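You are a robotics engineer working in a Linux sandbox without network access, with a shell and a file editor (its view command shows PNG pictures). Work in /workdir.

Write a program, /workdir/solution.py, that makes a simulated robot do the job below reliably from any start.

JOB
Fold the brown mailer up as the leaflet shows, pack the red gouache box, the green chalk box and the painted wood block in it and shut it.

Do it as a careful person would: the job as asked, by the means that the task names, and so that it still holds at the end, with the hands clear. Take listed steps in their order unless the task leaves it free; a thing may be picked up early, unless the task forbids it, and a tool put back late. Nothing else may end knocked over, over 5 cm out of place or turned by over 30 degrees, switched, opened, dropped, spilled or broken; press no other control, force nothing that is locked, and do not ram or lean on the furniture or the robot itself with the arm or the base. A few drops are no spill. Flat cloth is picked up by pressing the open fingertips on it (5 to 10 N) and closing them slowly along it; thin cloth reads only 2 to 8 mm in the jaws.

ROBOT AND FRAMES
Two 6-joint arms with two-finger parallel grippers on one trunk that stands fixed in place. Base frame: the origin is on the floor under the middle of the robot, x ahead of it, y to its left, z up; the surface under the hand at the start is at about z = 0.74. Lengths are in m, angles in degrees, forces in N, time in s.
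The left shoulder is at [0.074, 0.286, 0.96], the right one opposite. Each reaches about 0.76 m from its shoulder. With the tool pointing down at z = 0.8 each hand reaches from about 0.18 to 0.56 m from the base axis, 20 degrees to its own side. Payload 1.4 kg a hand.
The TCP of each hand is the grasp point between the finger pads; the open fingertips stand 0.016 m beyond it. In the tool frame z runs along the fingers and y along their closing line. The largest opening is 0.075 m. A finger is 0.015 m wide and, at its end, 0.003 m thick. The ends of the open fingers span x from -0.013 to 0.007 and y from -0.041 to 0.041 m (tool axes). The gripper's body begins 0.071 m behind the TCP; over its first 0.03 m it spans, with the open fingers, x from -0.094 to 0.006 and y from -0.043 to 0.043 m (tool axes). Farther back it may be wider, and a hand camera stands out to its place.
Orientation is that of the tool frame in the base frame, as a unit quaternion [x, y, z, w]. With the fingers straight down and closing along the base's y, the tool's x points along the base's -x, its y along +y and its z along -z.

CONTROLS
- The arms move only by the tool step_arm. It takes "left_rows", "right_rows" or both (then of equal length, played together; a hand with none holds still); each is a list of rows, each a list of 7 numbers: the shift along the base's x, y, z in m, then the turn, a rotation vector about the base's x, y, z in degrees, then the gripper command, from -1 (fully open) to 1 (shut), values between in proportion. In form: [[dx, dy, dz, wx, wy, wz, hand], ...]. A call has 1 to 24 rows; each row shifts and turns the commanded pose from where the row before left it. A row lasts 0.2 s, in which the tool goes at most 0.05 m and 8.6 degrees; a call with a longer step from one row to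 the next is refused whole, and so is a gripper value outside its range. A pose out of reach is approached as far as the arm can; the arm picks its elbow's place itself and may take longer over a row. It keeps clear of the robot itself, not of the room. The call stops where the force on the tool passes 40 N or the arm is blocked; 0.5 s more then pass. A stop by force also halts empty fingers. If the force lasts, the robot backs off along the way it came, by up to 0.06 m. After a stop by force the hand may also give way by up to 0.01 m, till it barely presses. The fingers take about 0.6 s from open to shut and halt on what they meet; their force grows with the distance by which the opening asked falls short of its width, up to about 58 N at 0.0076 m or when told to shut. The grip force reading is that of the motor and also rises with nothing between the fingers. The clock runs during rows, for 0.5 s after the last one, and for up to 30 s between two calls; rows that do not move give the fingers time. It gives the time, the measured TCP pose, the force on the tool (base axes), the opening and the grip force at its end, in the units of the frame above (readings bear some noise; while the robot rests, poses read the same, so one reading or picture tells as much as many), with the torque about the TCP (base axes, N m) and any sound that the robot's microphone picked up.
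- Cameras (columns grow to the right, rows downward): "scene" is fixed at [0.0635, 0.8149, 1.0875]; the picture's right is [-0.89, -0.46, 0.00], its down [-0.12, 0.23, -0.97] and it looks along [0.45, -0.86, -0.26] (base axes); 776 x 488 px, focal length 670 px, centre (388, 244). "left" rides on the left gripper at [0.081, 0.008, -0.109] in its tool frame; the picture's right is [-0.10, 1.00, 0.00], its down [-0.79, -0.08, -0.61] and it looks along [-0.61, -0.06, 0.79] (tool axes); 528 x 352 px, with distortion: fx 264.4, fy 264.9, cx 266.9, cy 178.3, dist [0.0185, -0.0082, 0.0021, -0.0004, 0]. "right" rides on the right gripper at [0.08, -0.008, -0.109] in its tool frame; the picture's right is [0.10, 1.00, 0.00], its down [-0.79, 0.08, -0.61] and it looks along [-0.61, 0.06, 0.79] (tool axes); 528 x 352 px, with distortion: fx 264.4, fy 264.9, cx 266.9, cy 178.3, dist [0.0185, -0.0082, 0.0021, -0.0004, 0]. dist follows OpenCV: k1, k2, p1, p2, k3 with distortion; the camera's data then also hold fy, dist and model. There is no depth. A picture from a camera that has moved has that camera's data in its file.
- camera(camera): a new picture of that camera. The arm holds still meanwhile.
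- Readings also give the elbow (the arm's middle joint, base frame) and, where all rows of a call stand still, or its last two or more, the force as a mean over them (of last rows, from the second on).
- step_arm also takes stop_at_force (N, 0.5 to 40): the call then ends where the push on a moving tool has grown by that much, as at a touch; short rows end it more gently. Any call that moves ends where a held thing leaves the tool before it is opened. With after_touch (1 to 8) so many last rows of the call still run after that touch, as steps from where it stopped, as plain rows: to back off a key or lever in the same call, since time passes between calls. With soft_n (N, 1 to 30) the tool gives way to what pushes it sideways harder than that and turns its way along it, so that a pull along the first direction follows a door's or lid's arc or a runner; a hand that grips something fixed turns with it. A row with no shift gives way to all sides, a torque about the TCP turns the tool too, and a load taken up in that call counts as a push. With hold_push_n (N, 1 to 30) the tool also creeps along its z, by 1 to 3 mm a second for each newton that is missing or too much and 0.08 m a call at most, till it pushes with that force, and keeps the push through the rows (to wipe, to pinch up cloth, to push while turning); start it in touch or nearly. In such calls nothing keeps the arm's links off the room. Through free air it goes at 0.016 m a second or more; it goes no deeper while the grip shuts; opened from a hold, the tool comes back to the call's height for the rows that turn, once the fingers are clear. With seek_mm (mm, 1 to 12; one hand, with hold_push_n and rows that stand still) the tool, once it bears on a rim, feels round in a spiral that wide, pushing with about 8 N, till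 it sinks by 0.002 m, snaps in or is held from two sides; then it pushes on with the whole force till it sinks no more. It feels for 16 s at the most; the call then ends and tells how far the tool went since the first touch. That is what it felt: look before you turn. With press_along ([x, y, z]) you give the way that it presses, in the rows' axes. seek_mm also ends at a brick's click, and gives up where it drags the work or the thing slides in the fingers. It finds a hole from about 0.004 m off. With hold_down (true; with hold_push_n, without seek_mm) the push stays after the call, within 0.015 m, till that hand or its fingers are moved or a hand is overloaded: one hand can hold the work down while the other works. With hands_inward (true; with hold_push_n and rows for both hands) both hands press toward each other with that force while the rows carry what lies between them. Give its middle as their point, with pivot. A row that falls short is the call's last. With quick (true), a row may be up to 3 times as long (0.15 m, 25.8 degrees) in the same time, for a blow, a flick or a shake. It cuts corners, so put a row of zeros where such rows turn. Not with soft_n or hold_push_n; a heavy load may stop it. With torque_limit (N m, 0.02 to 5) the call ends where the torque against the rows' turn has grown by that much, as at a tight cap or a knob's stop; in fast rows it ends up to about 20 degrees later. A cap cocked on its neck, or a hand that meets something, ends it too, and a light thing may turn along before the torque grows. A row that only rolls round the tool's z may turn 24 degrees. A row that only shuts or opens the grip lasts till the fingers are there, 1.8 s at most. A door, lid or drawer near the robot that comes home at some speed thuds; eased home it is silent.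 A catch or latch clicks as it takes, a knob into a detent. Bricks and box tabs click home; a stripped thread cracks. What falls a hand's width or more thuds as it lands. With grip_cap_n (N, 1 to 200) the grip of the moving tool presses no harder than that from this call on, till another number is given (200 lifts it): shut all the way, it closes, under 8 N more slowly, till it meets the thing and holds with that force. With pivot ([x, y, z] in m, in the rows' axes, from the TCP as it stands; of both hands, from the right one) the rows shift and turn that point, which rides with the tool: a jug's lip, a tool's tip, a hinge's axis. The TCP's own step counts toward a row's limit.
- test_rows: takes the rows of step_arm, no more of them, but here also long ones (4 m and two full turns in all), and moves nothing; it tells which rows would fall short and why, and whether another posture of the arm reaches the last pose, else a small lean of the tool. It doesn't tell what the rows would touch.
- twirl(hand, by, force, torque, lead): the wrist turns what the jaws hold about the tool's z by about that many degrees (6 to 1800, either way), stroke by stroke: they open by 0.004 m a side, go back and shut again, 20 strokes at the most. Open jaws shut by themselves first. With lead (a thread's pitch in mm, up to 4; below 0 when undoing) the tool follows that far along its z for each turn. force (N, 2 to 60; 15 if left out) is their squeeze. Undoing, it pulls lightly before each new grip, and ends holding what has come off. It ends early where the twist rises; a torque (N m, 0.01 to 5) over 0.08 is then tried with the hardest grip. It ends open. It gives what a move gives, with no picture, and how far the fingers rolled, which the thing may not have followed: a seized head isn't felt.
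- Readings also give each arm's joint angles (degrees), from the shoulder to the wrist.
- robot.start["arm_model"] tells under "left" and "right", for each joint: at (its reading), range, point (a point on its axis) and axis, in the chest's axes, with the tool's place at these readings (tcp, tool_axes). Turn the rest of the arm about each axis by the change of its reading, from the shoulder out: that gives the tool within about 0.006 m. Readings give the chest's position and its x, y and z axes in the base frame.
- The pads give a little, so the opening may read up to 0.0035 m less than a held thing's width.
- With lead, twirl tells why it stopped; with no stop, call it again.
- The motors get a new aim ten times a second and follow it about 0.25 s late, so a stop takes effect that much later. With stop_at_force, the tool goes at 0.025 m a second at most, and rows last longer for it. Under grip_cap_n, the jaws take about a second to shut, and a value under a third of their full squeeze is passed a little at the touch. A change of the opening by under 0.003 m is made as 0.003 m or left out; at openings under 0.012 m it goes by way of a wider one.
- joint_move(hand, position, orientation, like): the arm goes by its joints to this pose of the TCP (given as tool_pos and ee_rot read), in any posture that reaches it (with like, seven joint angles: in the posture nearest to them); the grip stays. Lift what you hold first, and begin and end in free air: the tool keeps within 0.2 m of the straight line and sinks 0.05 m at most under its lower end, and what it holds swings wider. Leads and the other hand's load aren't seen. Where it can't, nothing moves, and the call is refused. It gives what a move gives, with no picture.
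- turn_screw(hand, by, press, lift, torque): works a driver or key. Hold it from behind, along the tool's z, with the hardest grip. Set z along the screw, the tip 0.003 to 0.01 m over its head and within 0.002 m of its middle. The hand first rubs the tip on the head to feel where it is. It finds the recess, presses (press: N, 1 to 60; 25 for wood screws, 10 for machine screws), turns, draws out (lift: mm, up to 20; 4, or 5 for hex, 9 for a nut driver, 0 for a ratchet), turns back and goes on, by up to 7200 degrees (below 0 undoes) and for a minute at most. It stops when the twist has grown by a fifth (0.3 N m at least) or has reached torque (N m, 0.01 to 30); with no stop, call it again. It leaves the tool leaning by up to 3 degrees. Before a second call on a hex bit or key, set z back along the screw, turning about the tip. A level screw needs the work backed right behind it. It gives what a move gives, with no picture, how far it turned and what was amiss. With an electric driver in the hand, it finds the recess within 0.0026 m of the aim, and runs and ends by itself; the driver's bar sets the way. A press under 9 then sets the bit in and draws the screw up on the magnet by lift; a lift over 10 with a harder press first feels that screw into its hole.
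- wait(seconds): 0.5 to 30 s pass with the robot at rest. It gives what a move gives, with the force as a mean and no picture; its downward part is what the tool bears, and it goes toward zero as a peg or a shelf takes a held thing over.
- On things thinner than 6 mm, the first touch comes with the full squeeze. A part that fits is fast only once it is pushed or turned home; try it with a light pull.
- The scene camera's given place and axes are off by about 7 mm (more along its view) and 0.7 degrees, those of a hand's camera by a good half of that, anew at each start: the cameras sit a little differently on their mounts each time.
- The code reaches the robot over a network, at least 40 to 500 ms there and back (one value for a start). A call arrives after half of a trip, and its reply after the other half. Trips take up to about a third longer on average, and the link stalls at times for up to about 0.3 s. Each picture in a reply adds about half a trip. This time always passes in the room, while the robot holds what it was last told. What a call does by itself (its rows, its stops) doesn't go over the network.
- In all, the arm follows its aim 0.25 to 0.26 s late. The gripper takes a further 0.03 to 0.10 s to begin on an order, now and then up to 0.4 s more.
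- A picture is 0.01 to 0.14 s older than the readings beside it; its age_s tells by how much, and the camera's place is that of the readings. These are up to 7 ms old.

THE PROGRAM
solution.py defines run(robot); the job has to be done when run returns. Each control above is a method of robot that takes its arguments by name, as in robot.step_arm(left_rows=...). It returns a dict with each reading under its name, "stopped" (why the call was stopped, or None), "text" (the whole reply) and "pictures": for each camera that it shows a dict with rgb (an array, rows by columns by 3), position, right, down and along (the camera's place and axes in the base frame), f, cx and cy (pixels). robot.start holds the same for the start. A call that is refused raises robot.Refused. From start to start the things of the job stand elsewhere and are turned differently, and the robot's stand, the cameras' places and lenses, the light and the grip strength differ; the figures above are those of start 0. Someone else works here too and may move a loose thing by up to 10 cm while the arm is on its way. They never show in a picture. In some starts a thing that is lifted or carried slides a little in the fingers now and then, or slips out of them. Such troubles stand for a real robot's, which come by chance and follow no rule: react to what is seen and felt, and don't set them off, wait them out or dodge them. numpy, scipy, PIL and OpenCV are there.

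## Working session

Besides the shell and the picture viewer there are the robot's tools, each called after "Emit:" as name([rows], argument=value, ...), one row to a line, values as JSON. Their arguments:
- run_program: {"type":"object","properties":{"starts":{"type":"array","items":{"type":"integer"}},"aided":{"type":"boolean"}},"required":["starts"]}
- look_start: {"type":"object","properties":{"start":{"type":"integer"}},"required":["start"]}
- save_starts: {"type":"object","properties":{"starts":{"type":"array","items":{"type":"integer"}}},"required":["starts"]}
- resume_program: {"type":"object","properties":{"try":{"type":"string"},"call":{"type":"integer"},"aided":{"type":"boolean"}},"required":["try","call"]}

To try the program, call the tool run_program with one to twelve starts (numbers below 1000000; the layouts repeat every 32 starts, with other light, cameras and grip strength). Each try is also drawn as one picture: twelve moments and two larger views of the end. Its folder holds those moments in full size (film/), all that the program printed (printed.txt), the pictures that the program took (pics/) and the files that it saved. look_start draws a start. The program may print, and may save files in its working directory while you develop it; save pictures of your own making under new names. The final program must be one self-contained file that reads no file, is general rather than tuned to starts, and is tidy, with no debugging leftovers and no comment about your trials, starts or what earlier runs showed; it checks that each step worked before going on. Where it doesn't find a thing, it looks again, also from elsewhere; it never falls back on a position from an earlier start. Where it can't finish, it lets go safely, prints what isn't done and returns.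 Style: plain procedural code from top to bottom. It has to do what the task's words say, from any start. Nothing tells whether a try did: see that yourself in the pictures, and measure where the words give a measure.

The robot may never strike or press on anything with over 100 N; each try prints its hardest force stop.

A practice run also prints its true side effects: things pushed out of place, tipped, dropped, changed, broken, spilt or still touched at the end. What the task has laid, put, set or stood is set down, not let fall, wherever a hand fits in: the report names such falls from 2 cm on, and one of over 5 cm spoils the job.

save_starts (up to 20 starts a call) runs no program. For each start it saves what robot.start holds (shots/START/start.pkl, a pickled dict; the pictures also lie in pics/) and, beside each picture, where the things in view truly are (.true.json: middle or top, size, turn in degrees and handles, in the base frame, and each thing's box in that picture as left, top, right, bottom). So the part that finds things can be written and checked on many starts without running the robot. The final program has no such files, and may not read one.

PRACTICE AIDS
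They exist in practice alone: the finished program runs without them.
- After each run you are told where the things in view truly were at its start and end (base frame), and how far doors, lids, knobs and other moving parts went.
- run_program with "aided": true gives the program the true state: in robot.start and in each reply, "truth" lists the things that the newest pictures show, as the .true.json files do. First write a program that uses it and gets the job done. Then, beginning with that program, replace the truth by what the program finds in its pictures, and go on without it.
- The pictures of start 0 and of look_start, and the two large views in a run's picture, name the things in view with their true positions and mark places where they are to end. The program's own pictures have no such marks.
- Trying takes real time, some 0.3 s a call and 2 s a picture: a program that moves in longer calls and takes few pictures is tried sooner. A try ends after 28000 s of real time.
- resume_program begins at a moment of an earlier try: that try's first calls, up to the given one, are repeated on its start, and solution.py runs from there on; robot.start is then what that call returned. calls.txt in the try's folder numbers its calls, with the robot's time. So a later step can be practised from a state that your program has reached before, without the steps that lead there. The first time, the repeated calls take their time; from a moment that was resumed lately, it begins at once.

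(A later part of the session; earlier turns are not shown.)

Emit:
run_program(starts=[122,123,124,125,126,127,128,129,130,131,132,133])

```text
start 122: the program ran to its end; ended at 1048 s after 444 calls; force stops 0; side effects: none; picture: runs/082_start122/film.png
truly, at the start (base frame, m): brown mailer middle [0.416, -0.035, 0.741], turned -79.0 degrees; red gouache box middle [0.329, -0.369, 0.748], turned -175.0 degrees; brown mailer inside top [0.42, -0.034, 0.743], turned -79.0 degrees; green chalk box middle [0.482, -0.409, 0.748], turned 159.0 degrees; painted wood block middle [0.448, 0.294, 0.748], turned -103.0 degrees; brown mailer right front ear middle [0.35, -0.163, 0.741], turned to -0.0 degrees (shut 90.0, open 0.0); brown mailer right wall top middle [0.448, -0.195, 0.741], turned to 0.0 degrees (shut 90.0, open 0.0); brown mailer right outer wall middle [0.441, -0.158, 0.741], turned to -0.0 degrees (shut 90.0, open 0.0); brown mailer right inner wall middle [0.456, -0.232, 0.741], turned to 0.0 degrees (shut 90.0, open 0.0); brown mailer front wall middle [0.327, -0.053, 0.741], turned to 0.0 degrees (shut 90.0, open 0.0); brown mailer right back ear middle [0.526, -0.128, 0.741], turned to 0.0 degrees (shut 90.0, open 0.0); brown mailer back wall middle [0.505, -0.017, 0.741], turned to -0.0 degrees (shut 90.0, open 0.0); brown mailer left front ear middle [0.305, 0.057, 0.741], turned to -0.0 degrees (shut 90.0, open 0.0); brown mailer right lid wing middle [0.613, -0.102, 0.741], turned to 0.0 degrees (shut 90.0, open 0.0); brown mailer left outer wall middle [0.391, 0.088, 0.741], turned to -0.0 degrees (shut 90.0, open 0.0); brown mailer left inner wall middle [0.376, 0.161, 0.741], turned to 0.0 degrees (shut 90.0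, open 0.0)
truly, at the end (base frame, m): brown mailer left wall top middle [0.4, 0.09, 0.811], turned to 84.6 degrees (shut 90.0, open 0.0); brown mailer right wall top middle [0.384, -0.085, 0.81], turned to 93.0 degrees (shut 90.0, open 0.0); brown mailer left outer wall middle [0.4, 0.093, 0.776], turned to 89.6 degrees (shut 90.0, open 0.0); brown mailer right outer wall middle [0.384, -0.088, 0.776], turned to 89.6 degrees (shut 90.0, open 0.0); brown mailer left inner wall middle [0.399, 0.086, 0.777], turned to 94.8 degrees (shut 90.0, open 0.0); brown mailer right inner wall middle [0.385, -0.081, 0.776], turned to 86.4 degrees (shut 90.0, open 0.0); brown mailer left lid wing middle [0.4, 0.077, 0.783], turned to 99.0 degrees (shut 90.0, open 0.0); brown mailer right lid wing middle [0.387, -0.073, 0.783], turned to 98.1 degrees (shut 90.0, open 0.0); brown mailer lid middle [0.393, 0.002, 0.808], turned to 91.5 degrees (shut 90.0, open 0.0); brown mailer front wall middle [0.335, 0.007, 0.776], turned to 89.4 degrees (shut 90.0, open 0.0); brown mailer back wall middle [0.448, -0.003, 0.776], turned to 90.9 degrees (shut 90.0, open 0.0); blue t-shirt middle [0.631, 0.538, 0.772], its own corners (two of the hem, then the upper outer ends) [[0.635, 0.459, 0.741], [0.627, 0.531, 0.741], [0.729, 0.587, 0.741], [0.554, 0.483, 0.741]], the middle of its top edge [0.653, 0.622, 0.745], 21% lying open
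truly, parts that move: brown mailer right front ear turns from 90 (shut) to 0 (open) degrees: -0 at the start, -5.7 to 167.7 on the way, 89.5 at the end; brown mailer right wall top turns from 90 (shut) to 0 (open) degrees: 0 at the start, 0 to 94.1 on the way, 93 at the end; brown mailer right outer wall turns from 90 (shut) to 0 (open) degrees: -0 at the start, -0 to 90.4 on the way, 89.6 at the end; brown mailer right inner wall turns from 90 (shut) to 0 (open) degrees: 0 at the start, 0 to 133 on the way, 86.4 at the end; brown mailer front wall turns from 90 (shut) to 0 (open) degrees: 0 at the start, 0 to 137.8 on the way, 89.4 at the end; brown mailer right back ear turns from 90 (shut) to 0 (open) degrees: 0 at the start, -12.7 to 148.5 on the way, 89.5 at the end; brown mailer back wall turns from 90 (shut) to 0 (open) degrees: -0 at the start, -0 to 141.2 on the way, 90.9 at the end; brown mailer left front ear turns from 90 (shut) to 0 (open) degrees: -0 at the start, -5.7 to 172 on the way, 89.5 at the end
Done: finding the mailer
Done: making room on the table
Done: turning the blank
Done: lifting the front wall's edge
Done: folding the back wall
Done: folding the front wall
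Done: turning the box
Done: folding the left ears
Done: folding the right ears
Done: locking the left side
Done: locking the right side
Done: packing the red gouache box
Done: packing the green chalk box
Done: packing the painted wood block
Done: folding the tuck
Done: folding the left wing
Done: folding the right wing
Done: shutting the lid

start 123: the program ran to its end; ended at 1121 s after 536 calls; force stops 0; side effects: none; picture: runs/082_start123/film.png
truly, at the start (base frame, m): brown mailer middle [0.464, 0.01, 0.741], turned -158.0 degrees; red gouache box middle [0.402, -0.345, 0.748], turned -77.0 degrees; brown mailer inside top [0.466, 0.006, 0.743], turned -158.0 degrees; green chalk box middle [0.512, -0.354, 0.748], turned 28.0 degrees; painted wood block middle [0.448, 0.341, 0.748], turned 45.0 degrees; brown mailer right front ear middle [0.326, 0.05, 0.741], turned to -0.0 degrees (shut 90.0, open 0.0); brown mailer right inner wall middle [0.279, -0.067, 0.741], turned to 0.0 degrees (shut 90.0, open 0.0); brown mailer right back ear middle [0.394, -0.116, 0.741], turned to 0.0 degrees (shut 90.0, open 0.0); brown mailer right wall top middle [0.313, -0.052, 0.741], turned to 0.0 degrees (shut 90.0, open 0.0); brown mailer right outer wall middle [0.348, -0.038, 0.741], turned to -0.0 degrees (shut 90.0, open 0.0); brown mailer right lid wing middle [0.436, -0.197, 0.741], turned to 0.0 degrees (shut 90.0, open 0.0); brown mailer front wall middle [0.43, 0.094, 0.741], turned to 0.0 degrees (shut 90.0, open 0.0); brown mailer back wall middle [0.499, -0.074, 0.741], turned to -0.0 degrees (shut 90.0, open 0.0); brown mailer lid middle [0.533, -0.157, 0.741], turned to -0.0 degrees (shut 90.0, open 0.0); brown mailer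 left front ear middle [0.534, 0.136, 0.741], turned to -0.0 degrees (shut 90.0, open 0.0); brown mailer tuck flap middle [0.566, -0.236, 0.741], turned to -0.0 degrees (shut 90.0, open 0.0)
truly, at the end (base frame, m): brown mailer left wall top middle [0.4, 0.091, 0.811], turned to 84.0 degrees (shut 90.0, open 0.0); brown mailer right wall top middle [0.389, -0.084, 0.81], turned to 93.2 degrees (shut 90.0, open 0.0); brown mailer left outer wall middle [0.401, 0.095, 0.776], turned to 89.6 degrees (shut 90.0, open 0.0); brown mailer right outer wall middle [0.389, -0.087, 0.776], turned to 89.6 degrees (shut 90.0, open 0.0); brown mailer left inner wall middle [0.4, 0.088, 0.777], turned to 95.4 degrees (shut 90.0, open 0.0); brown mailer left lid wing middle [0.401, 0.08, 0.783], turned to 96.9 degrees (shut 90.0, open 0.0); brown mailer right inner wall middle [0.389, -0.08, 0.776], turned to 86.2 degrees (shut 90.0, open 0.0); brown mailer right lid wing middle [0.391, -0.073, 0.783], turned to 96.7 degrees (shut 90.0, open 0.0); brown mailer lid middle [0.395, 0.004, 0.808], turned to 91.3 degrees (shut 90.0, open 0.0); brown mailer front wall middle [0.338, 0.008, 0.776], turned to 89.3 degrees (shut 90.0, open 0.0); brown mailer back wall middle [0.45, 0.0, 0.776], turned to 91.1 degrees (shut 90.0, open 0.0); yellow cloth middle [0.627, -0.575, 0.761], its own corners [[0.569, -0.55, 0.741], [0.599, -0.66, 0.741], [0.658, -0.665, 0.741], [0.722, -0.463, 0.741]], 27% lying open
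truly, parts that move: brown mailer right front ear turns from 90 (shut) to 0 (open) degrees: -0 at the start, -3 to 167.2 on the way, 89.5 at the end; brown mailer right inner wall turns from 90 (shut) to 0 (open) degrees: 0 at the start, 0 to 132.2 on the way, 86.2 at the end; brown mailer right back ear turns from 90 (shut) to 0 (open) degrees: 0 at the start, -9.4 to 147.4 on the way, 89.5 at the end; brown mailer right wall top turns from 90 (shut) to 0 (open) degrees: 0 at the start, -0.6 to 94 on the way, 93.2 at the end; brown mailer right outer wall turns from 90 (shut) to 0 (open) degrees: -0 at the start, -0 to 90.4 on the way, 89.6 at the end; brown mailer right lid wing turns from 90 (shut) to 0 (open) degrees: 0 at the start, -0.2 to 172 on the way, 96.7 at the end; brown mailer front wall turns from 90 (shut) to 0 (open) degrees: 0 at the start, 0 to 136.1 on the way, 89.3 at the end; brown mailer back wall turns from 90 (shut) to 0 (open) degrees: -0 at the start, -0 to 139.6 on the way, 91.1 at the end
Done: finding the mailer
Done: making room on the table
Done: turning the blank
Done: lifting the front wall's edge
Done: folding the back wall
Done: folding the front wall
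Done: turning the box
Done: folding the left ears
Done: folding the right ears
Done: locking the left side
Done: locking the right side
Done: packing the red gouache box
Done: packing the green chalk box
Done: packing the painted wood block
Done: folding the tuck
Done: folding the left wing
Done: folding the right wing
Done: shutting the lid

start 124: the program ran to its end; ended at 1218 s after 506 calls; force stops 0; side effects: none; picture: runs/082_start124/film.png
truly, at the start (base frame, m): brown mailer middle [0.375, 0.114, 0.741], turned -92.0 degrees; red gouache box middle [0.326, -0.273, 0.748], turned -150.0 degrees; brown mailer inside top [0.379, 0.114, 0.743], turned -92.0 degrees; green chalk box middle [0.458, -0.255, 0.748], turned -82.0 degrees; painted wood block middle [0.335, 0.425, 0.748], turned 107.0 degrees; brown mailer left front ear middle [0.288, 0.229, 0.741], turned to -0.0 degrees (shut 90.0, open 0.0); brown mailer left outer wall middle [0.378, 0.24, 0.741], turned to -0.0 degrees (shut 90.0, open 0.0); brown mailer left wall top middle [0.379, 0.277, 0.741], turned to 0.0 degrees (shut 90.0, open 0.0); brown mailer left inner wall middle [0.38, 0.315, 0.741], turned to 0.0 degrees (shut 90.0, open 0.0); brown mailer front wall middle [0.284, 0.117, 0.741], turned to 0.0 degrees (shut 90.0, open 0.0); brown mailer left back ear middle [0.467, 0.224, 0.741], turned to 0.0 degrees (shut 90.0, open 0.0); brown mailer back wall middle [0.466, 0.112, 0.741], turned to -0.0 degrees (shut 90.0, open 0.0); brown mailer right front ear middle [0.282, 0.004, 0.741], turned to -0.0 degrees (shut 90.0, open 0.0); brown mailer right inner wall middle [0.369, -0.086, 0.741], turned to 0.0 degrees (shut 90.0, open 0.0); brown mailer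 right wall top middle [0.37, -0.049, 0.741], turned to 0.0 degrees (shut 90.0, open 0.0); brown mailer right outer wall middle [0.371, -0.011, 0.741], turned to -0.0 degrees (shut 90.0, open 0.0)
truly, at the end (base frame, m): brown mailer left wall top middle [0.393, 0.086, 0.811], turned to 85.3 degrees (shut 90.0, open 0.0); brown mailer right wall top middle [0.379, -0.089, 0.81], turned to 93.0 degrees (shut 90.0, open 0.0); brown mailer left outer wall middle [0.393, 0.089, 0.776], turned to 89.6 degrees (shut 90.0, open 0.0); brown mailer right outer wall middle [0.378, -0.092, 0.776], turned to 89.6 degrees (shut 90.0, open 0.0); brown mailer left inner wall middle [0.392, 0.082, 0.777], turned to 94.1 degrees (shut 90.0, open 0.0); brown mailer right inner wall middle [0.379, -0.085, 0.776], turned to 86.4 degrees (shut 90.0, open 0.0); brown mailer left lid wing middle [0.394, 0.074, 0.783], turned to 98.3 degrees (shut 90.0, open 0.0); brown mailer right lid wing middle [0.381, -0.077, 0.783], turned to 98.6 degrees (shut 90.0, open 0.0); brown mailer lid middle [0.386, -0.001, 0.808], turned to 91.5 degrees (shut 90.0, open 0.0); yellow cloth middle [0.577, -0.475, 0.761], its own corners [[0.519, -0.45, 0.741], [0.549, -0.56, 0.741], [0.608, -0.565, 0.741], [0.672, -0.363, 0.741]], 27% lying open; brown mailer front wall middle [0.329, 0.003, 0.776], turned to 89.4 degrees (shut 90.0, open 0.0); brown mailer back wall middle [0.442, -0.006, 0.776], turned to 90.9 degrees (shut 90.0, open 0.0)
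truly, parts that move: brown mailer left front ear turns from 90 (shut) to 0 (open) degrees: -0 at the start, -5.9 to 169.1 on the way, 89.5 at the end; brown mailer left outer wall turns from 90 (shut) to 0 (open) degrees: -0 at the start, -0.1 to 93 on the way, 89.6 at the end; brown mailer left wall top turns from 90 (shut) to 0 (open) degrees: 0 at the start, 0 to 86.7 on the way, 85.3 at the end; brown mailer left inner wall turns from 90 (shut) to 0 (open) degrees: 0 at the start, 0 to 126.1 on the way, 94.1 at the end; brown mailer front wall turns from 90 (shut) to 0 (open) degrees: 0 at the start, 0 to 137.9 on the way, 89.4 at the end; brown mailer left back ear turns from 90 (shut) to 0 (open) degrees: 0 at the start, -12.4 to 161 on the way, 89.5 at the end; brown mailer back wall turns from 90 (shut) to 0 (open) degrees: -0 at the start, -0 to 141 on the way, 90.9 at the end; brown mailer right front ear turns from 90 (shut) to 0 (open) degrees: -0 at the start, -5.9 to 169.4 on the way, 89.5 at the end
Done: finding the mailer
Done: making room on the table
Done: turning the blank
Done: lifting the front wall's edge
Done: folding the back wall
Done: folding the front wall
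Done: turning the box
Done: folding the left ears
Done: folding the right ears
Done: locking the left side
Done: locking the right side
Done: packing the red gouache box
Done: packing the green chalk box
The painted wood block slipped out of the fingers
Done: packing the painted wood block
Done: folding the tuck
Done: folding the left wing
Done: folding the right wing
Done: shutting the lid

start 125: the program ran to its end; ended at 1151 s after 452 calls; force stops 0; side effects: none; picture: runs/082_start125/film.png
truly, at the start (base frame, m): brown mailer middle [0.312, 0.015, 0.741], turned -48.0 degrees; red gouache box middle [0.296, -0.361, 0.748], turned -173.0 degrees; brown mailer inside top [0.315, 0.018, 0.743], turned -48.0 degrees; green chalk box middle [0.422, -0.412, 0.748], turned -151.0 degrees; painted wood block middle [0.286, 0.293, 0.748], turned 9.0 degrees; brown mailer front wall middle [0.245, -0.046, 0.741], turned to 0.0 degrees (shut 90.0, open 0.0); brown mailer left outer wall middle [0.227, 0.108, 0.741], turned to -0.0 degrees (shut 90.0, open 0.0); brown mailer left front ear middle [0.17, 0.038, 0.741], turned to -0.0 degrees (shut 90.0, open 0.0); brown mailer back wall middle [0.379, 0.077, 0.741], turned to -0.0 degrees (shut 90.0, open 0.0); brown mailer left back ear middle [0.302, 0.159, 0.741], turned to 0.0 degrees (shut 90.0, open 0.0); brown mailer left wall top middle [0.202, 0.136, 0.741], turned to 0.0 degrees (shut 90.0, open 0.0); brown mailer right front ear middle [0.322, -0.128, 0.741], turned to -0.0 degrees (shut 90.0, open 0.0); brown mailer left inner wall middle [0.176, 0.164, 0.741], turned to 0.0 degrees (shut 90.0, open 0.0); brown mailer right outer wall middle [0.396, -0.077, 0.741], turned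 to -0.0 degrees (shut 90.0, open 0.0); brown mailer right inner wall middle [0.447, -0.133, 0.741], turned to 0.0 degrees (shut 90.0, open 0.0); brown mailer right back ear middle [0.454, -0.007, 0.741], turned to 0.0 degrees (shut 90.0, open 0.0)
truly, at the end (base frame, m): brown mailer right wall top middle [0.388, -0.088, 0.811], turned to 88.2 degrees (shut 90.0, open 0.0); brown mailer left wall top middle [0.406, 0.087, 0.81], turned to 92.6 degrees (shut 90.0, open 0.0); brown mailer right outer wall middle [0.388, -0.091, 0.776], turned to 89.6 degrees (shut 90.0, open 0.0); brown mailer left outer wall middle [0.406, 0.09, 0.776], turned to 89.6 degrees (shut 90.0, open 0.0); brown mailer right inner wall middle [0.389, -0.084, 0.777], turned to 91.2 degrees (shut 90.0, open 0.0); brown mailer right lid wing middle [0.391, -0.076, 0.783], turned to 98.9 degrees (shut 90.0, open 0.0); brown mailer left inner wall middle [0.405, 0.083, 0.776], turned to 86.8 degrees (shut 90.0, open 0.0); brown mailer left lid wing middle [0.406, 0.075, 0.783], turned to 98.8 degrees (shut 90.0, open 0.0); blue t-shirt middle [0.531, 0.538, 0.772], its own corners (two of the hem, then the upper outer ends) [[0.535, 0.459, 0.741], [0.527, 0.531, 0.741], [0.629, 0.587, 0.741], [0.454, 0.483, 0.741]], the middle of its top edge [0.553, 0.622, 0.745], 21% lying open; brown mailer lid middle [0.397, 0.0, 0.808], turned to 91.3 degrees (shut 90.0, open 0.0); brown mailer front wall middle [0.34, 0.005, 0.776], turned to 89.3 degrees (shut 90.0, open 0.0); brown mailer back wall middle [0.453, -0.006, 0.776], turned to 91.1 degrees (shut 90.0, open 0.0); yellow cloth middle [0.527, -0.625, 0.761], its own corners [[0.469, -0.6, 0.741], [0.499, -0.71, 0.741], [0.558, -0.715, 0.741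], [0.622, -0.512, 0.741]], 27% lying open
truly, parts that move: brown mailer front wall turns from 90 (shut) to 0 (open) degrees: 0 at the start, 0 to 137.1 on the way, 89.3 at the end; brown mailer left outer wall turns from 90 (shut) to 0 (open) degrees: -0 at the start, -0 to 93 on the way, 89.6 at the end; brown mailer left front ear turns from 90 (shut) to 0 (open) degrees: -0 at the start, -4.5 to 171.4 on the way, 89.5 at the end; brown mailer back wall turns from 90 (shut) to 0 (open) degrees: -0 at the start, -0 to 142.4 on the way, 91.1 at the end; brown mailer left back ear turns from 90 (shut) to 0 (open) degrees: 0 at the start, -15.3 to 157.5 on the way, 89.5 at the end; brown mailer left wall top turns from 90 (shut) to 0 (open) degrees: 0 at the start, -1.5 to 93.4 on the way, 92.6 at the end; brown mailer right front ear turns from 90 (shut) to 0 (open) degrees: -0 at the start, -4.5 to 171 on the way, 89.5 at the end; brown mailer left inner wall turns from 90 (shut) to 0 (open) degrees: 0 at the start, 0 to 130.6 on the way, 86.8 at the end
Done: finding the mailer
Done: making room on the table
Done: turning the blank
Done: lifting the front wall's edge
Done: folding the back wall
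Done: folding the front wall
Done: turning the box
Done: folding the left ears
Done: folding the right ears
Done: locking the left side
Done: locking the right side
Done: packing the red gouache box
Done: packing the green chalk box
Done: packing the painted wood block
Done: folding the tuck
Done: folding the left wing
Done: folding the right wing
Done: shutting the lid

start 126: the program ran to its end; ended at 932 s after 406 calls; force stops 1, the hardest at 42 N; side effects: none; picture: runs/082_start126/film.png
truly, at the start (base frame, m): brown mailer middle [0.436, 0.027, 0.741], turned -12.0 degrees; red gouache box middle [0.374, -0.356, 0.748], turned -4.0 degrees; brown mailer inside top [0.436, 0.031, 0.743], turned -12.0 degrees; green chalk box middle [0.491, -0.345, 0.748], turned 1.0 degrees; painted wood block middle [0.386, 0.364, 0.748], turned 132.0 degrees; brown mailer left back ear middle [0.345, 0.139, 0.741], turned to 0.0 degrees (shut 90.0, open 0.0); brown mailer left outer wall middle [0.313, 0.054, 0.741], turned to -0.0 degrees (shut 90.0, open 0.0); brown mailer left wall top middle [0.276, 0.062, 0.741], turned to -0.0 degrees (shut 90.0, open 0.0); brown mailer left inner wall middle [0.24, 0.07, 0.741], turned to -0.0 degrees (shut 90.0, open 0.0); brown mailer left lid wing middle [0.371, 0.225, 0.741], turned to 0.0 degrees (shut 90.0, open 0.0); brown mailer front wall middle [0.416, -0.062, 0.741], turned to 0.0 degrees (shut 90.0, open 0.0); brown mailer back wall middle [0.455, 0.116, 0.741], turned to -0.0 degrees (shut 90.0, open 0.0); brown mailer left front ear middle [0.306, -0.037, 0.741], turned to -0.0 degrees (shut 90.0, open 0.0); brown mailer lid middle [0.474, 0.203, 0.741], turned to -0.0 degrees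 (shut 90.0, open 0.0); brown mailer right front ear middle [0.527, -0.085, 0.741], turned to -0.0 degrees (shut 90.0, open 0.0); brown mailer tuck flap middle [0.492, 0.287, 0.741], turned to -0.0 degrees (shut 90.0, open 0.0)
truly, at the end (base frame, m): brown mailer right wall top middle [0.38, -0.088, 0.81], turned to 93.1 degrees (shut 90.0, open 0.0); brown mailer left wall top middle [0.393, 0.087, 0.811], turned to 84.0 degrees (shut 90.0, open 0.0); brown mailer right outer wall middle [0.38, -0.091, 0.776], turned to 89.6 degrees (shut 90.0, open 0.0); brown mailer left outer wall middle [0.393, 0.091, 0.776], turned to 89.6 degrees (shut 90.0, open 0.0); brown mailer right inner wall middle [0.38, -0.084, 0.776], turned to 86.3 degrees (shut 90.0, open 0.0); brown mailer left inner wall middle [0.392, 0.084, 0.777], turned to 95.3 degrees (shut 90.0, open 0.0); brown mailer right lid wing middle [0.382, -0.076, 0.783], turned to 97.5 degrees (shut 90.0, open 0.0); brown mailer left lid wing middle [0.394, 0.076, 0.783], turned to 97.9 degrees (shut 90.0, open 0.0); brown mailer lid middle [0.387, 0.0, 0.808], turned to 91.5 degrees (shut 90.0, open 0.0); brown mailer front wall middle [0.33, 0.004, 0.776], turned to 89.4 degrees (shut 90.0, open 0.0); brown mailer back wall middle [0.442, -0.004, 0.776], turned to 90.9 degrees (shut 90.0, open 0.0); yellow cloth middle [0.627, -0.575, 0.761], its own corners [[0.569, -0.55, 0.741], [0.599, -0.66, 0.741], [0.658, -0.665, 0.741], [0.722, -0.463, 0.741]], 27% lying open; blue t-shirt middle [0.631, 0.588, 0.772], its own corners (two of the hem, then the upper outer ends) [[0.636, 0.509, 0.741], [0.627, 0.581, 0.741], [0.729, 0.637, 0.741], [0.554, 0.533, 0.741]], the middle of its top edge [0.653, 0.672, 0.745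], 21% lying open
truly, parts that move: brown mailer left back ear turns from 90 (shut) to 0 (open) degrees: 0 at the start, -0.7 to 152 on the way, 89.5 at the end; brown mailer left outer wall turns from 90 (shut) to 0 (open) degrees: -0 at the start, -0 to 93.1 on the way, 89.6 at the end; brown mailer left wall top turns from 90 (shut) to 0 (open) degrees: -0 at the start, -1.4 to 85.3 on the way, 84 at the end; brown mailer left inner wall turns from 90 (shut) to 0 (open) degrees: -0 at the start, -0 to 124.9 on the way, 95.3 at the end; brown mailer left lid wing turns from 90 (shut) to 0 (open) degrees: 0 at the start, 0 to 172 on the way, 97.9 at the end; brown mailer front wall turns from 90 (shut) to 0 (open) degrees: 0 at the start, 0 to 136.9 on the way, 89.4 at the end; brown mailer back wall turns from 90 (shut) to 0 (open) degrees: -0 at the start, -0 to 140.8 on the way, 90.9 at the end; brown mailer left front ear turns from 90 (shut) to 0 (open) degrees: -0 at the start, -4.1 to 172 on the way, 89.5 at the end
Done: finding the mailer
Done: making room on the table
Done: turning the blank
Done: lifting the front wall's edge
Done: folding the back wall
Done: folding the front wall
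Done: turning the box
Done: folding the left ears
Done: folding the right ears
Done: locking the left side
Done: locking the right side
Done: packing the red gouache box
Done: packing the green chalk box
Done: packing the painted wood block
Done: folding the tuck
Done: folding the left wing
Done: folding the right wing
Done: shutting the lid

start 127: the program ran to its end; ended at 897 s after 423 calls; force stops 1, the hardest at 41 N; side effects: none; picture: runs/082_start127/film.png
truly, at the start (base frame, m): brown mailer middle [0.461, 0.073, 0.741], turned -55.0 degrees; red gouache box middle [0.364, -0.3, 0.748], turned -88.0 degrees; brown mailer inside top [0.464, 0.076, 0.743], turned -55.0 degrees; green chalk box middle [0.507, -0.37, 0.748], turned 71.0 degrees; painted wood block middle [0.383, 0.357, 0.748], turned -168.0 degrees; brown mailer left front ear middle [0.323, 0.115, 0.741], turned to -0.0 degrees (shut 90.0, open 0.0); brown mailer right front ear middle [0.451, -0.07, 0.741], turned to -0.0 degrees (shut 90.0, open 0.0); brown mailer front wall middle [0.386, 0.022, 0.741], turned to 0.0 degrees (shut 90.0, open 0.0); brown mailer left outer wall middle [0.389, 0.176, 0.741], turned to -0.0 degrees (shut 90.0, open 0.0); brown mailer left wall top middle [0.367, 0.207, 0.741], turned to 0.0 degrees (shut 90.0, open 0.0); brown mailer left inner wall middle [0.346, 0.238, 0.741], turned to 0.0 degrees (shut 90.0, open 0.0); brown mailer right outer wall middle [0.532, -0.03, 0.741], turned to -0.0 degrees (shut 90.0, open 0.0); brown mailer right wall top middle [0.554, -0.061, 0.741], turned to 0.0 degrees (shut 90.0, open 0.0); brown mailer right inner wall middle [0.575, -0.091, 0.741], turned to 0.0 degrees (shut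 90.0, open 0.0); brown mailer left back ear middle [0.47, 0.217, 0.741], turned to 0.0 degrees (shut 90.0, open 0.0); brown mailer back wall middle [0.535, 0.126, 0.741], turned to -0.0 degrees (shut 90.0, open 0.0)
truly, at the end (base frame, m): brown mailer right wall top middle [0.382, -0.09, 0.81], turned to 93.0 degrees (shut 90.0, open 0.0); brown mailer left wall top middle [0.402, 0.085, 0.811], turned to 85.2 degrees (shut 90.0, open 0.0); brown mailer right outer wall middle [0.381, -0.093, 0.776], turned to 89.6 degrees (shut 90.0, open 0.0); brown mailer right inner wall middle [0.382, -0.086, 0.776], turned to 86.4 degrees (shut 90.0, open 0.0); brown mailer right lid wing middle [0.385, -0.079, 0.783], turned to 97.3 degrees (shut 90.0, open 0.0); brown mailer left outer wall middle [0.402, 0.088, 0.776], turned to 89.6 degrees (shut 90.0, open 0.0); brown mailer left inner wall middle [0.402, 0.081, 0.777], turned to 94.2 degrees (shut 90.0, open 0.0); brown mailer left lid wing middle [0.402, 0.073, 0.783], turned to 97.4 degrees (shut 90.0, open 0.0); brown mailer lid middle [0.392, -0.003, 0.808], turned to 91.4 degrees (shut 90.0, open 0.0); brown mailer front wall middle [0.335, 0.004, 0.776], turned to 89.4 degrees (shut 90.0, open 0.0); brown mailer back wall middle [0.447, -0.009, 0.776], turned to 91.0 degrees (shut 90.0, open 0.0); yellow cloth middle [0.627, -0.575, 0.761], its own corners [[0.569, -0.55, 0.741], [0.599, -0.66, 0.741], [0.658, -0.665, 0.741], [0.722, -0.463, 0.741]], 27% lying open; blue t-shirt middle [0.631, 0.588, 0.772], its own corners (two of the hem, then the upper outer ends) [[0.636, 0.509, 0.741], [0.627, 0.581, 0.741], [0.729, 0.637, 0.741], [0.554, 0.533, 0.741]], the middle of its top edge [0.653, 0.672, 0.745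], 21% lying open
truly, parts that move: brown mailer left front ear turns from 90 (shut) to 0 (open) degrees: -0 at the start, -3.8 to 172 on the way, 89.5 at the end; brown mailer right front ear turns from 90 (shut) to 0 (open) degrees: -0 at the start, -3.8 to 169.3 on the way, 89.5 at the end; brown mailer front wall turns from 90 (shut) to 0 (open) degrees: 0 at the start, 0 to 136.6 on the way, 89.4 at the end; brown mailer left outer wall turns from 90 (shut) to 0 (open) degrees: -0 at the start, -0 to 93.4 on the way, 89.6 at the end; brown mailer left wall top turns from 90 (shut) to 0 (open) degrees: 0 at the start, -1.5 to 86.5 on the way, 85.2 at the end; brown mailer left inner wall turns from 90 (shut) to 0 (open) degrees: 0 at the start, 0 to 124.8 on the way, 94.2 at the end; brown mailer right outer wall turns from 90 (shut) to 0 (open) degrees: -0 at the start, -0 to 90.4 on the way, 89.6 at the end; brown mailer right wall top turns from 90 (shut) to 0 (open) degrees: 0 at the start, -0.2 to 94.1 on the way, 93 at the end
Done: finding the mailer
Done: making room on the table
Done: turning the blank
Done: lifting the front wall's edge
Done: folding the back wall
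Done: folding the front wall
Done: turning the box
Done: folding the left ears
Done: folding the right ears
Done: locking the left side
Done: locking the right side
Done: packing the red gouache box
Done: packing the green chalk box
Done: packing the painted wood block
Done: folding the tuck
Done: folding the left wing
Done: folding the right wing
Done: shutting the lid

start 128: the program ran to its end; ended at 1010 s after 439 calls; force stops 0; side effects: none; picture: runs/082_start128/film.png
truly, at the start (base frame, m): brown mailer middle [0.508, -0.066, 0.741], turned 19.0 degrees; red gouache box middle [0.404, -0.341, 0.748], turned 2.0 degrees; brown mailer inside top [0.507, -0.062, 0.743], turned 19.0 degrees; green chalk box middle [0.543, -0.325, 0.748], turned -10.0 degrees; painted wood block middle [0.441, 0.316, 0.748], turned -42.0 degrees; brown mailer left lid wing middle [0.349, 0.07, 0.741], turned to 0.0 degrees (shut 90.0, open 0.0); brown mailer left back ear middle [0.372, -0.018, 0.741], turned to 0.0 degrees (shut 90.0, open 0.0); brown mailer lid middle [0.448, 0.104, 0.741], turned to -0.0 degrees (shut 90.0, open 0.0); brown mailer left wall top middle [0.354, -0.12, 0.741], turned to 0.0 degrees (shut 90.0, open 0.0); brown mailer left inner wall middle [0.319, -0.132, 0.741], turned to 0.0 degrees (shut 90.0, open 0.0); brown mailer tuck flap middle [0.42, 0.185, 0.741], turned to -0.0 degrees (shut 90.0, open 0.0); brown mailer left outer wall middle [0.389, -0.107, 0.741], turned to -0.0 degrees (shut 90.0, open 0.0); brown mailer back wall middle [0.478, 0.02, 0.741], turned to -0.0 degrees (shut 90.0, open 0.0); brown mailer right lid wing middle [0.548, 0.139, 0.741], turned to 0.0 degrees (shut 90.0, open 0.0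); brown mailer left front ear middle [0.431, -0.188, 0.741], turned to -0.0 degrees (shut 90.0, open 0.0); brown mailer right back ear middle [0.585, 0.056, 0.741], turned to 0.0 degrees (shut 90.0, open 0.0)
truly, at the end (base frame, m): brown mailer right wall top middle [0.382, -0.088, 0.81], turned to 92.9 degrees (shut 90.0, open 0.0); brown mailer left wall top middle [0.401, 0.086, 0.81], turned to 93.1 degrees (shut 90.0, open 0.0); brown mailer right outer wall middle [0.382, -0.091, 0.776], turned to 89.6 degrees (shut 90.0, open 0.0); brown mailer left outer wall middle [0.401, 0.09, 0.776], turned to 89.6 degrees (shut 90.0, open 0.0); brown mailer right inner wall middle [0.382, -0.084, 0.776], turned to 86.5 degrees (shut 90.0, open 0.0); brown mailer right lid wing middle [0.385, -0.076, 0.783], turned to 98.2 degrees (shut 90.0, open 0.0); brown mailer left lid wing middle [0.401, 0.075, 0.783], turned to 97.2 degrees (shut 90.0, open 0.0); brown mailer lid middle [0.392, -0.001, 0.808], turned to 91.5 degrees (shut 90.0, open 0.0); brown mailer front wall middle [0.335, 0.005, 0.776], turned to 89.4 degrees (shut 90.0, open 0.0); brown mailer back wall middle [0.447, -0.007, 0.776], turned to 90.9 degrees (shut 90.0, open 0.0)
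truly, parts that move: brown mailer left lid wing turns from 90 (shut) to 0 (open) degrees: 0 at the start, 0 to 172 on the way, 97.2 at the end; brown mailer left back ear turns from 90 (shut) to 0 (open) degrees: 0 at the start, -7.3 to 150.8 on the way, 89.5 at the end; brown mailer lid turns from 90 (shut) to 0 (open) degrees: -0 at the start, -1 to 91.5 on the way, 91.5 at the end; brown mailer left wall top turns from 90 (shut) to 0 (open) degrees: 0 at the start, -0.6 to 94 on the way, 93.1 at the end; brown mailer left inner wall turns from 90 (shut) to 0 (open) degrees: 0 at the start, 0 to 135 on the way, 86.3 at the end; brown mailer tuck flap turns from 90 (shut) to 0 (open) degrees: -0 at the start, -12.2 to 128.7 on the way, 88.2 at the end; brown mailer left outer wall turns from 90 (shut) to 0 (open) degrees: -0 at the start, -0.1 to 90.8 on the way, 89.6 at the end; brown mailer back wall turns from 90 (shut) to 0 (open) degrees: -0 at the start, -0 to 138.6 on the way, 90.9 at the end
Done: finding the mailer
Done: making room on the table
Done: turning the blank
Done: lifting the front wall's edge
Done: folding the back wall
Done: folding the front wall
Done: turning the box
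Done: folding the left ears
Done: folding the right ears
Done: locking the left side
Done: locking the right side
Done: packing the red gouache box
Done: packing the green chalk box
Done: packing the painted wood block
Done: folding the tuck
Done: folding the left wing
Done: folding the right wing
Done: shutting the lid

start 129: the program ran to its end; ended at 984 s after 458 calls; force stops 0; side effects: none; picture: runs/082_start129/film.png
truly, at the start (base frame, m): brown mailer middle [0.453, 0.125, 0.741], turned -34.0 degrees; red gouache box middle [0.32, -0.252, 0.748], turned 90.0 degrees; brown mailer inside top [0.455, 0.128, 0.743], turned -34.0 degrees; green chalk box middle [0.551, -0.225, 0.748], turned 44.0 degrees; painted wood block middle [0.412, 0.461, 0.748], turned 126.0 degrees; brown mailer left outer wall middle [0.349, 0.194, 0.741], turned to -0.0 degrees (shut 90.0, open 0.0); brown mailer left wall top middle [0.317, 0.215, 0.741], turned to 0.0 degrees (shut 90.0, open 0.0); brown mailer left front ear middle [0.31, 0.112, 0.741], turned to -0.0 degrees (shut 90.0, open 0.0); brown mailer left inner wall middle [0.286, 0.236, 0.741], turned to 0.0 degrees (shut 90.0, open 0.0); brown mailer left back ear middle [0.409, 0.262, 0.741], turned to 0.0 degrees (shut 90.0, open 0.0); brown mailer front wall middle [0.403, 0.049, 0.741], turned to 0.0 degrees (shut 90.0, open 0.0); brown mailer back wall middle [0.504, 0.201, 0.741], turned to -0.0 degrees (shut 90.0, open 0.0); brown mailer left lid wing middle [0.466, 0.333, 0.741], turned to 0.0 degrees (shut 90.0, open 0.0); brown mailer right front ear middle [0.497, -0.012, 0.741], turned to -0.0 degrees (shut 90.0, open 0.0); brown mailer lid middle [0.553, 0.275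, 0.741], turned to -0.0 degrees (shut 90.0, open 0.0); brown mailer right outer wall middle [0.558, 0.055, 0.741], turned to -0.0 degrees (shut 90.0, open 0.0)
truly, at the end (base frame, m): brown mailer left wall top middle [0.405, 0.091, 0.811], turned to 83.8 degrees (shut 90.0, open 0.0); brown mailer right wall top middle [0.388, -0.084, 0.81], turned to 93.0 degrees (shut 90.0, open 0.0); brown mailer left outer wall middle [0.405, 0.094, 0.776], turned to 89.6 degrees (shut 90.0, open 0.0); brown mailer left inner wall middle [0.404, 0.087, 0.777], turned to 95.5 degrees (shut 90.0, open 0.0); brown mailer right outer wall middle [0.388, -0.087, 0.776], turned to 89.6 degrees (shut 90.0, open 0.0); brown mailer left lid wing middle [0.406, 0.08, 0.783], turned to 97.2 degrees (shut 90.0, open 0.0); brown mailer right inner wall middle [0.389, -0.08, 0.776], turned to 86.4 degrees (shut 90.0, open 0.0); brown mailer right lid wing middle [0.391, -0.072, 0.783], turned to 97.6 degrees (shut 90.0, open 0.0); brown mailer lid middle [0.397, 0.004, 0.808], turned to 91.5 degrees (shut 90.0, open 0.0); brown mailer front wall middle [0.34, 0.009, 0.776], turned to 89.4 degrees (shut 90.0, open 0.0); brown mailer back wall middle [0.452, -0.002, 0.776], turned to 90.9 degrees (shut 90.0, open 0.0); yellow cloth middle [0.627, -0.475, 0.761], its own corners [[0.569, -0.45, 0.741], [0.599, -0.56, 0.741], [0.658, -0.565, 0.741], [0.722, -0.363, 0.741]], 27% lying open
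truly, parts that move: brown mailer left outer wall turns from 90 (shut) to 0 (open) degrees: -0 at the start, -0 to 94.1 on the way, 89.6 at the end; brown mailer left wall top turns from 90 (shut) to 0 (open) degrees: 0 at the start, -0.3 to 85.2 on the way, 83.8 at the end; brown mailer left front ear turns from 90 (shut) to 0 (open) degrees: -0 at the start, -2.2 to 171.5 on the way, 89.5 at the end; brown mailer left inner wall turns from 90 (shut) to 0 (open) degrees: 0 at the start, 0 to 124.7 on the way, 95.5 at the end; brown mailer left back ear turns from 90 (shut) to 0 (open) degrees: 0 at the start, -11.8 to 159 on the way, 89.5 at the end; brown mailer front wall turns from 90 (shut) to 0 (open) degrees: 0 at the start, 0 to 135.6 on the way, 89.4 at the end; brown mailer back wall turns from 90 (shut) to 0 (open) degrees: -0 at the start, -0 to 140.7 on the way, 90.9 at the end; brown mailer left lid wing turns from 90 (shut) to 0 (open) degrees: 0 at the start, -0.1 to 172 on the way, 97.2 at the end
Done: finding the mailer
Done: making room on the table
Done: turning the blank
Done: lifting the front wall's edge
Done: folding the back wall
Done: folding the front wall
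Done: turning the box
Done: folding the left ears
Done: folding the right ears
Done: locking the left side
Done: locking the right side
Done: packing the red gouache box
Done: packing the green chalk box
Done: packing the painted wood block
Done: folding the tuck
Done: folding the left wing
Done: folding the right wing
Done: shutting the lid

start 130: the program ran to its end; ended at 1029 s after 453 calls; force stops 0; side effects: none; picture: runs/082_start130/film.png
truly, at the start (base frame, m): brown mailer middle [0.364, -0.041, 0.741], turned -94.0 degrees; red gouache box middle [0.329, -0.324, 0.748], turned 178.0 degrees; brown mailer inside top [0.368, -0.041, 0.743], turned -94.0 degrees; green chalk box middle [0.488, -0.299, 0.748], turned 14.0 degrees; painted wood block middle [0.483, 0.386, 0.748], turned -164.0 degrees; brown mailer left front ear middle [0.282, 0.078, 0.741], turned to -0.0 degrees (shut 90.0, open 0.0); brown mailer front wall middle [0.273, -0.034, 0.741], turned to 0.0 degrees (shut 90.0, open 0.0); brown mailer left outer wall middle [0.373, 0.084, 0.741], turned to -0.0 degrees (shut 90.0, open 0.0); brown mailer left wall top middle [0.375, 0.122, 0.741], turned to 0.0 degrees (shut 90.0, open 0.0); brown mailer left inner wall middle [0.378, 0.159, 0.741], turned to 0.0 degrees (shut 90.0, open 0.0); brown mailer left back ear middle [0.461, 0.065, 0.741], turned to 0.0 degrees (shut 90.0, open 0.0); brown mailer right front ear middle [0.267, -0.147, 0.741], turned to -0.0 degrees (shut 90.0, open 0.0); brown mailer back wall middle [0.455, -0.047, 0.741], turned to -0.0 degrees (shut 90.0, open 0.0); brown mailer right inner wall middle [0.35, -0.241, 0.741], turned to 0.0 degrees (shut 90.0, open 0.0); brown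 mailer right outer wall middle [0.355, -0.166, 0.741], turned to -0.0 degrees (shut 90.0, open 0.0); brown mailer left lid wing middle [0.551, 0.052, 0.741], turned to 0.0 degrees (shut 90.0, open 0.0)
truly, at the end (base frame, m): brown mailer right wall top middle [0.39, -0.095, 0.81], turned to 91.0 degrees (shut 90.0, open 0.0); brown mailer left wall top middle [0.402, 0.08, 0.811], turned to 84.8 degrees (shut 90.0, open 0.0); brown mailer right outer wall middle [0.39, -0.098, 0.776], turned to 89.6 degrees (shut 90.0, open 0.0); brown mailer right inner wall middle [0.39, -0.091, 0.776], turned to 88.4 degrees (shut 90.0, open 0.0); brown mailer right lid wing middle [0.392, -0.083, 0.783], turned to 97.8 degrees (shut 90.0, open 0.0); brown mailer left outer wall middle [0.403, 0.083, 0.776], turned to 89.6 degrees (shut 90.0, open 0.0); brown mailer left inner wall middle [0.402, 0.076, 0.777], turned to 94.5 degrees (shut 90.0, open 0.0); brown mailer left lid wing middle [0.403, 0.068, 0.783], turned to 98.0 degrees (shut 90.0, open 0.0); brown mailer lid middle [0.396, -0.007, 0.808], turned to 91.4 degrees (shut 90.0, open 0.0); brown mailer front wall middle [0.339, -0.003, 0.776], turned to 89.3 degrees (shut 90.0, open 0.0); brown mailer back wall middle [0.452, -0.011, 0.776], turned to 91.1 degrees (shut 90.0, open 0.0); yellow cloth middle [0.627, -0.525, 0.761], its own corners [[0.569, -0.5, 0.741], [0.599, -0.61, 0.741], [0.658, -0.615, 0.741], [0.722, -0.413, 0.741]], 27% lying open
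truly, parts that move: brown mailer left front ear turns from 90 (shut) to 0 (open) degrees: -0 at the start, -5.4 to 171.5 on the way, 89.5 at the end; brown mailer front wall turns from 90 (shut) to 0 (open) degrees: 0 at the start, 0 to 137.7 on the way, 89.3 at the end; brown mailer left outer wall turns from 90 (shut) to 0 (open) degrees: -0 at the start, -0 to 93.3 on the way, 89.6 at the end; brown mailer left wall top turns from 90 (shut) to 0 (open) degrees: 0 at the start, -0.1 to 86.2 on the way, 84.8 at the end; brown mailer left inner wall turns from 90 (shut) to 0 (open) degrees: 0 at the start, 0 to 126.2 on the way, 94.5 at the end; brown mailer left back ear turns from 90 (shut) to 0 (open) degrees: 0 at the start, -13.8 to 155.3 on the way, 89.5 at the end; brown mailer right front ear turns from 90 (shut) to 0 (open) degrees: -0 at the start, -5.4 to 171 on the way, 89.5 at the end; brown mailer back wall turns from 90 (shut) to 0 (open) degrees: -0 at the start, -0 to 141.7 on the way, 91.1 at the end
Done: finding the mailer
Done: making room on the table
Done: turning the blank
Done: lifting the front wall's edge
Done: folding the back wall
Done: folding the front wall
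Done: turning the box
Done: folding the left ears
Done: folding the right ears
Done: locking the left side
Done: locking the right side
Done: packing the red gouache box
Done: packing the green chalk box
Done: packing the painted wood block
Done: folding the tuck
Done: folding the left wing
Done: folding the right wing
Done: shutting the lid

start 131: the program ran to its end; ended at 1030 s after 447 calls; force stops 0; side effects: none; picture: runs/082_start131/film.png
truly, at the start (base frame, m): brown mailer middle [0.425, 0.114, 0.741], turned -86.0 degrees; red gouache box middle [0.364, -0.321, 0.748], turned -19.0 degrees; brown mailer inside top [0.429, 0.114, 0.743], turned -86.0 degrees; green chalk box middle [0.501, -0.307, 0.748], turned -179.0 degrees; painted wood block middle [0.466, 0.424, 0.748], turned 102.0 degrees; brown mailer front wall middle [0.334, 0.108, 0.741], turned to 0.0 degrees (shut 90.0, open 0.0); brown mailer left front ear middle [0.328, 0.221, 0.741], turned to -0.0 degrees (shut 90.0, open 0.0); brown mailer right front ear middle [0.343, -0.004, 0.741], turned to -0.0 degrees (shut 90.0, open 0.0); brown mailer left outer wall middle [0.417, 0.239, 0.741], turned to -0.0 degrees (shut 90.0, open 0.0); brown mailer left wall top middle [0.414, 0.277, 0.741], turned to 0.0 degrees (shut 90.0, open 0.0); brown mailer right wall top middle [0.435, -0.049, 0.741], turned to 0.0 degrees (shut 90.0, open 0.0); brown mailer right inner wall middle [0.438, -0.086, 0.741], turned to 0.0 degrees (shut 90.0, open 0.0); brown mailer right outer wall middle [0.433, -0.011, 0.741], turned to -0.0 degrees (shut 90.0, open 0.0); brown mailer left inner wall middle [0.412, 0.314, 0.741], turned to 0.0 degrees (shut 90.0, open 0.0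); brown mailer back wall middle [0.516, 0.12, 0.741], turned to -0.0 degrees (shut 90.0, open 0.0); brown mailer left back ear middle [0.507, 0.232, 0.741], turned to 0.0 degrees (shut 90.0, open 0.0)
truly, at the end (base frame, m): brown mailer right wall top middle [0.381, -0.087, 0.81], turned to 92.9 degrees (shut 90.0, open 0.0); brown mailer left wall top middle [0.406, 0.087, 0.811], turned to 85.8 degrees (shut 90.0, open 0.0); brown mailer right outer wall middle [0.381, -0.09, 0.776], turned to 89.6 degrees (shut 90.0, open 0.0); brown mailer left outer wall middle [0.406, 0.09, 0.776], turned to 89.6 degrees (shut 90.0, open 0.0); brown mailer right inner wall middle [0.382, -0.083, 0.776], turned to 86.5 degrees (shut 90.0, open 0.0); brown mailer left inner wall middle [0.405, 0.083, 0.777], turned to 93.6 degrees (shut 90.0, open 0.0); brown mailer right lid wing middle [0.384, -0.075, 0.783], turned to 98.3 degrees (shut 90.0, open 0.0); brown mailer left lid wing middle [0.406, 0.075, 0.783], turned to 98.0 degrees (shut 90.0, open 0.0); brown mailer lid middle [0.394, 0.0, 0.808], turned to 91.3 degrees (shut 90.0, open 0.0); brown mailer front wall middle [0.337, 0.008, 0.776], turned to 89.3 degrees (shut 90.0, open 0.0); brown mailer back wall middle [0.449, -0.008, 0.776], turned to 91.1 degrees (shut 90.0, open 0.0); yellow cloth middle [0.627, -0.525, 0.761], its own corners [[0.569, -0.5, 0.741], [0.599, -0.61, 0.741], [0.658, -0.615, 0.741], [0.722, -0.413, 0.741]], 27% lying open
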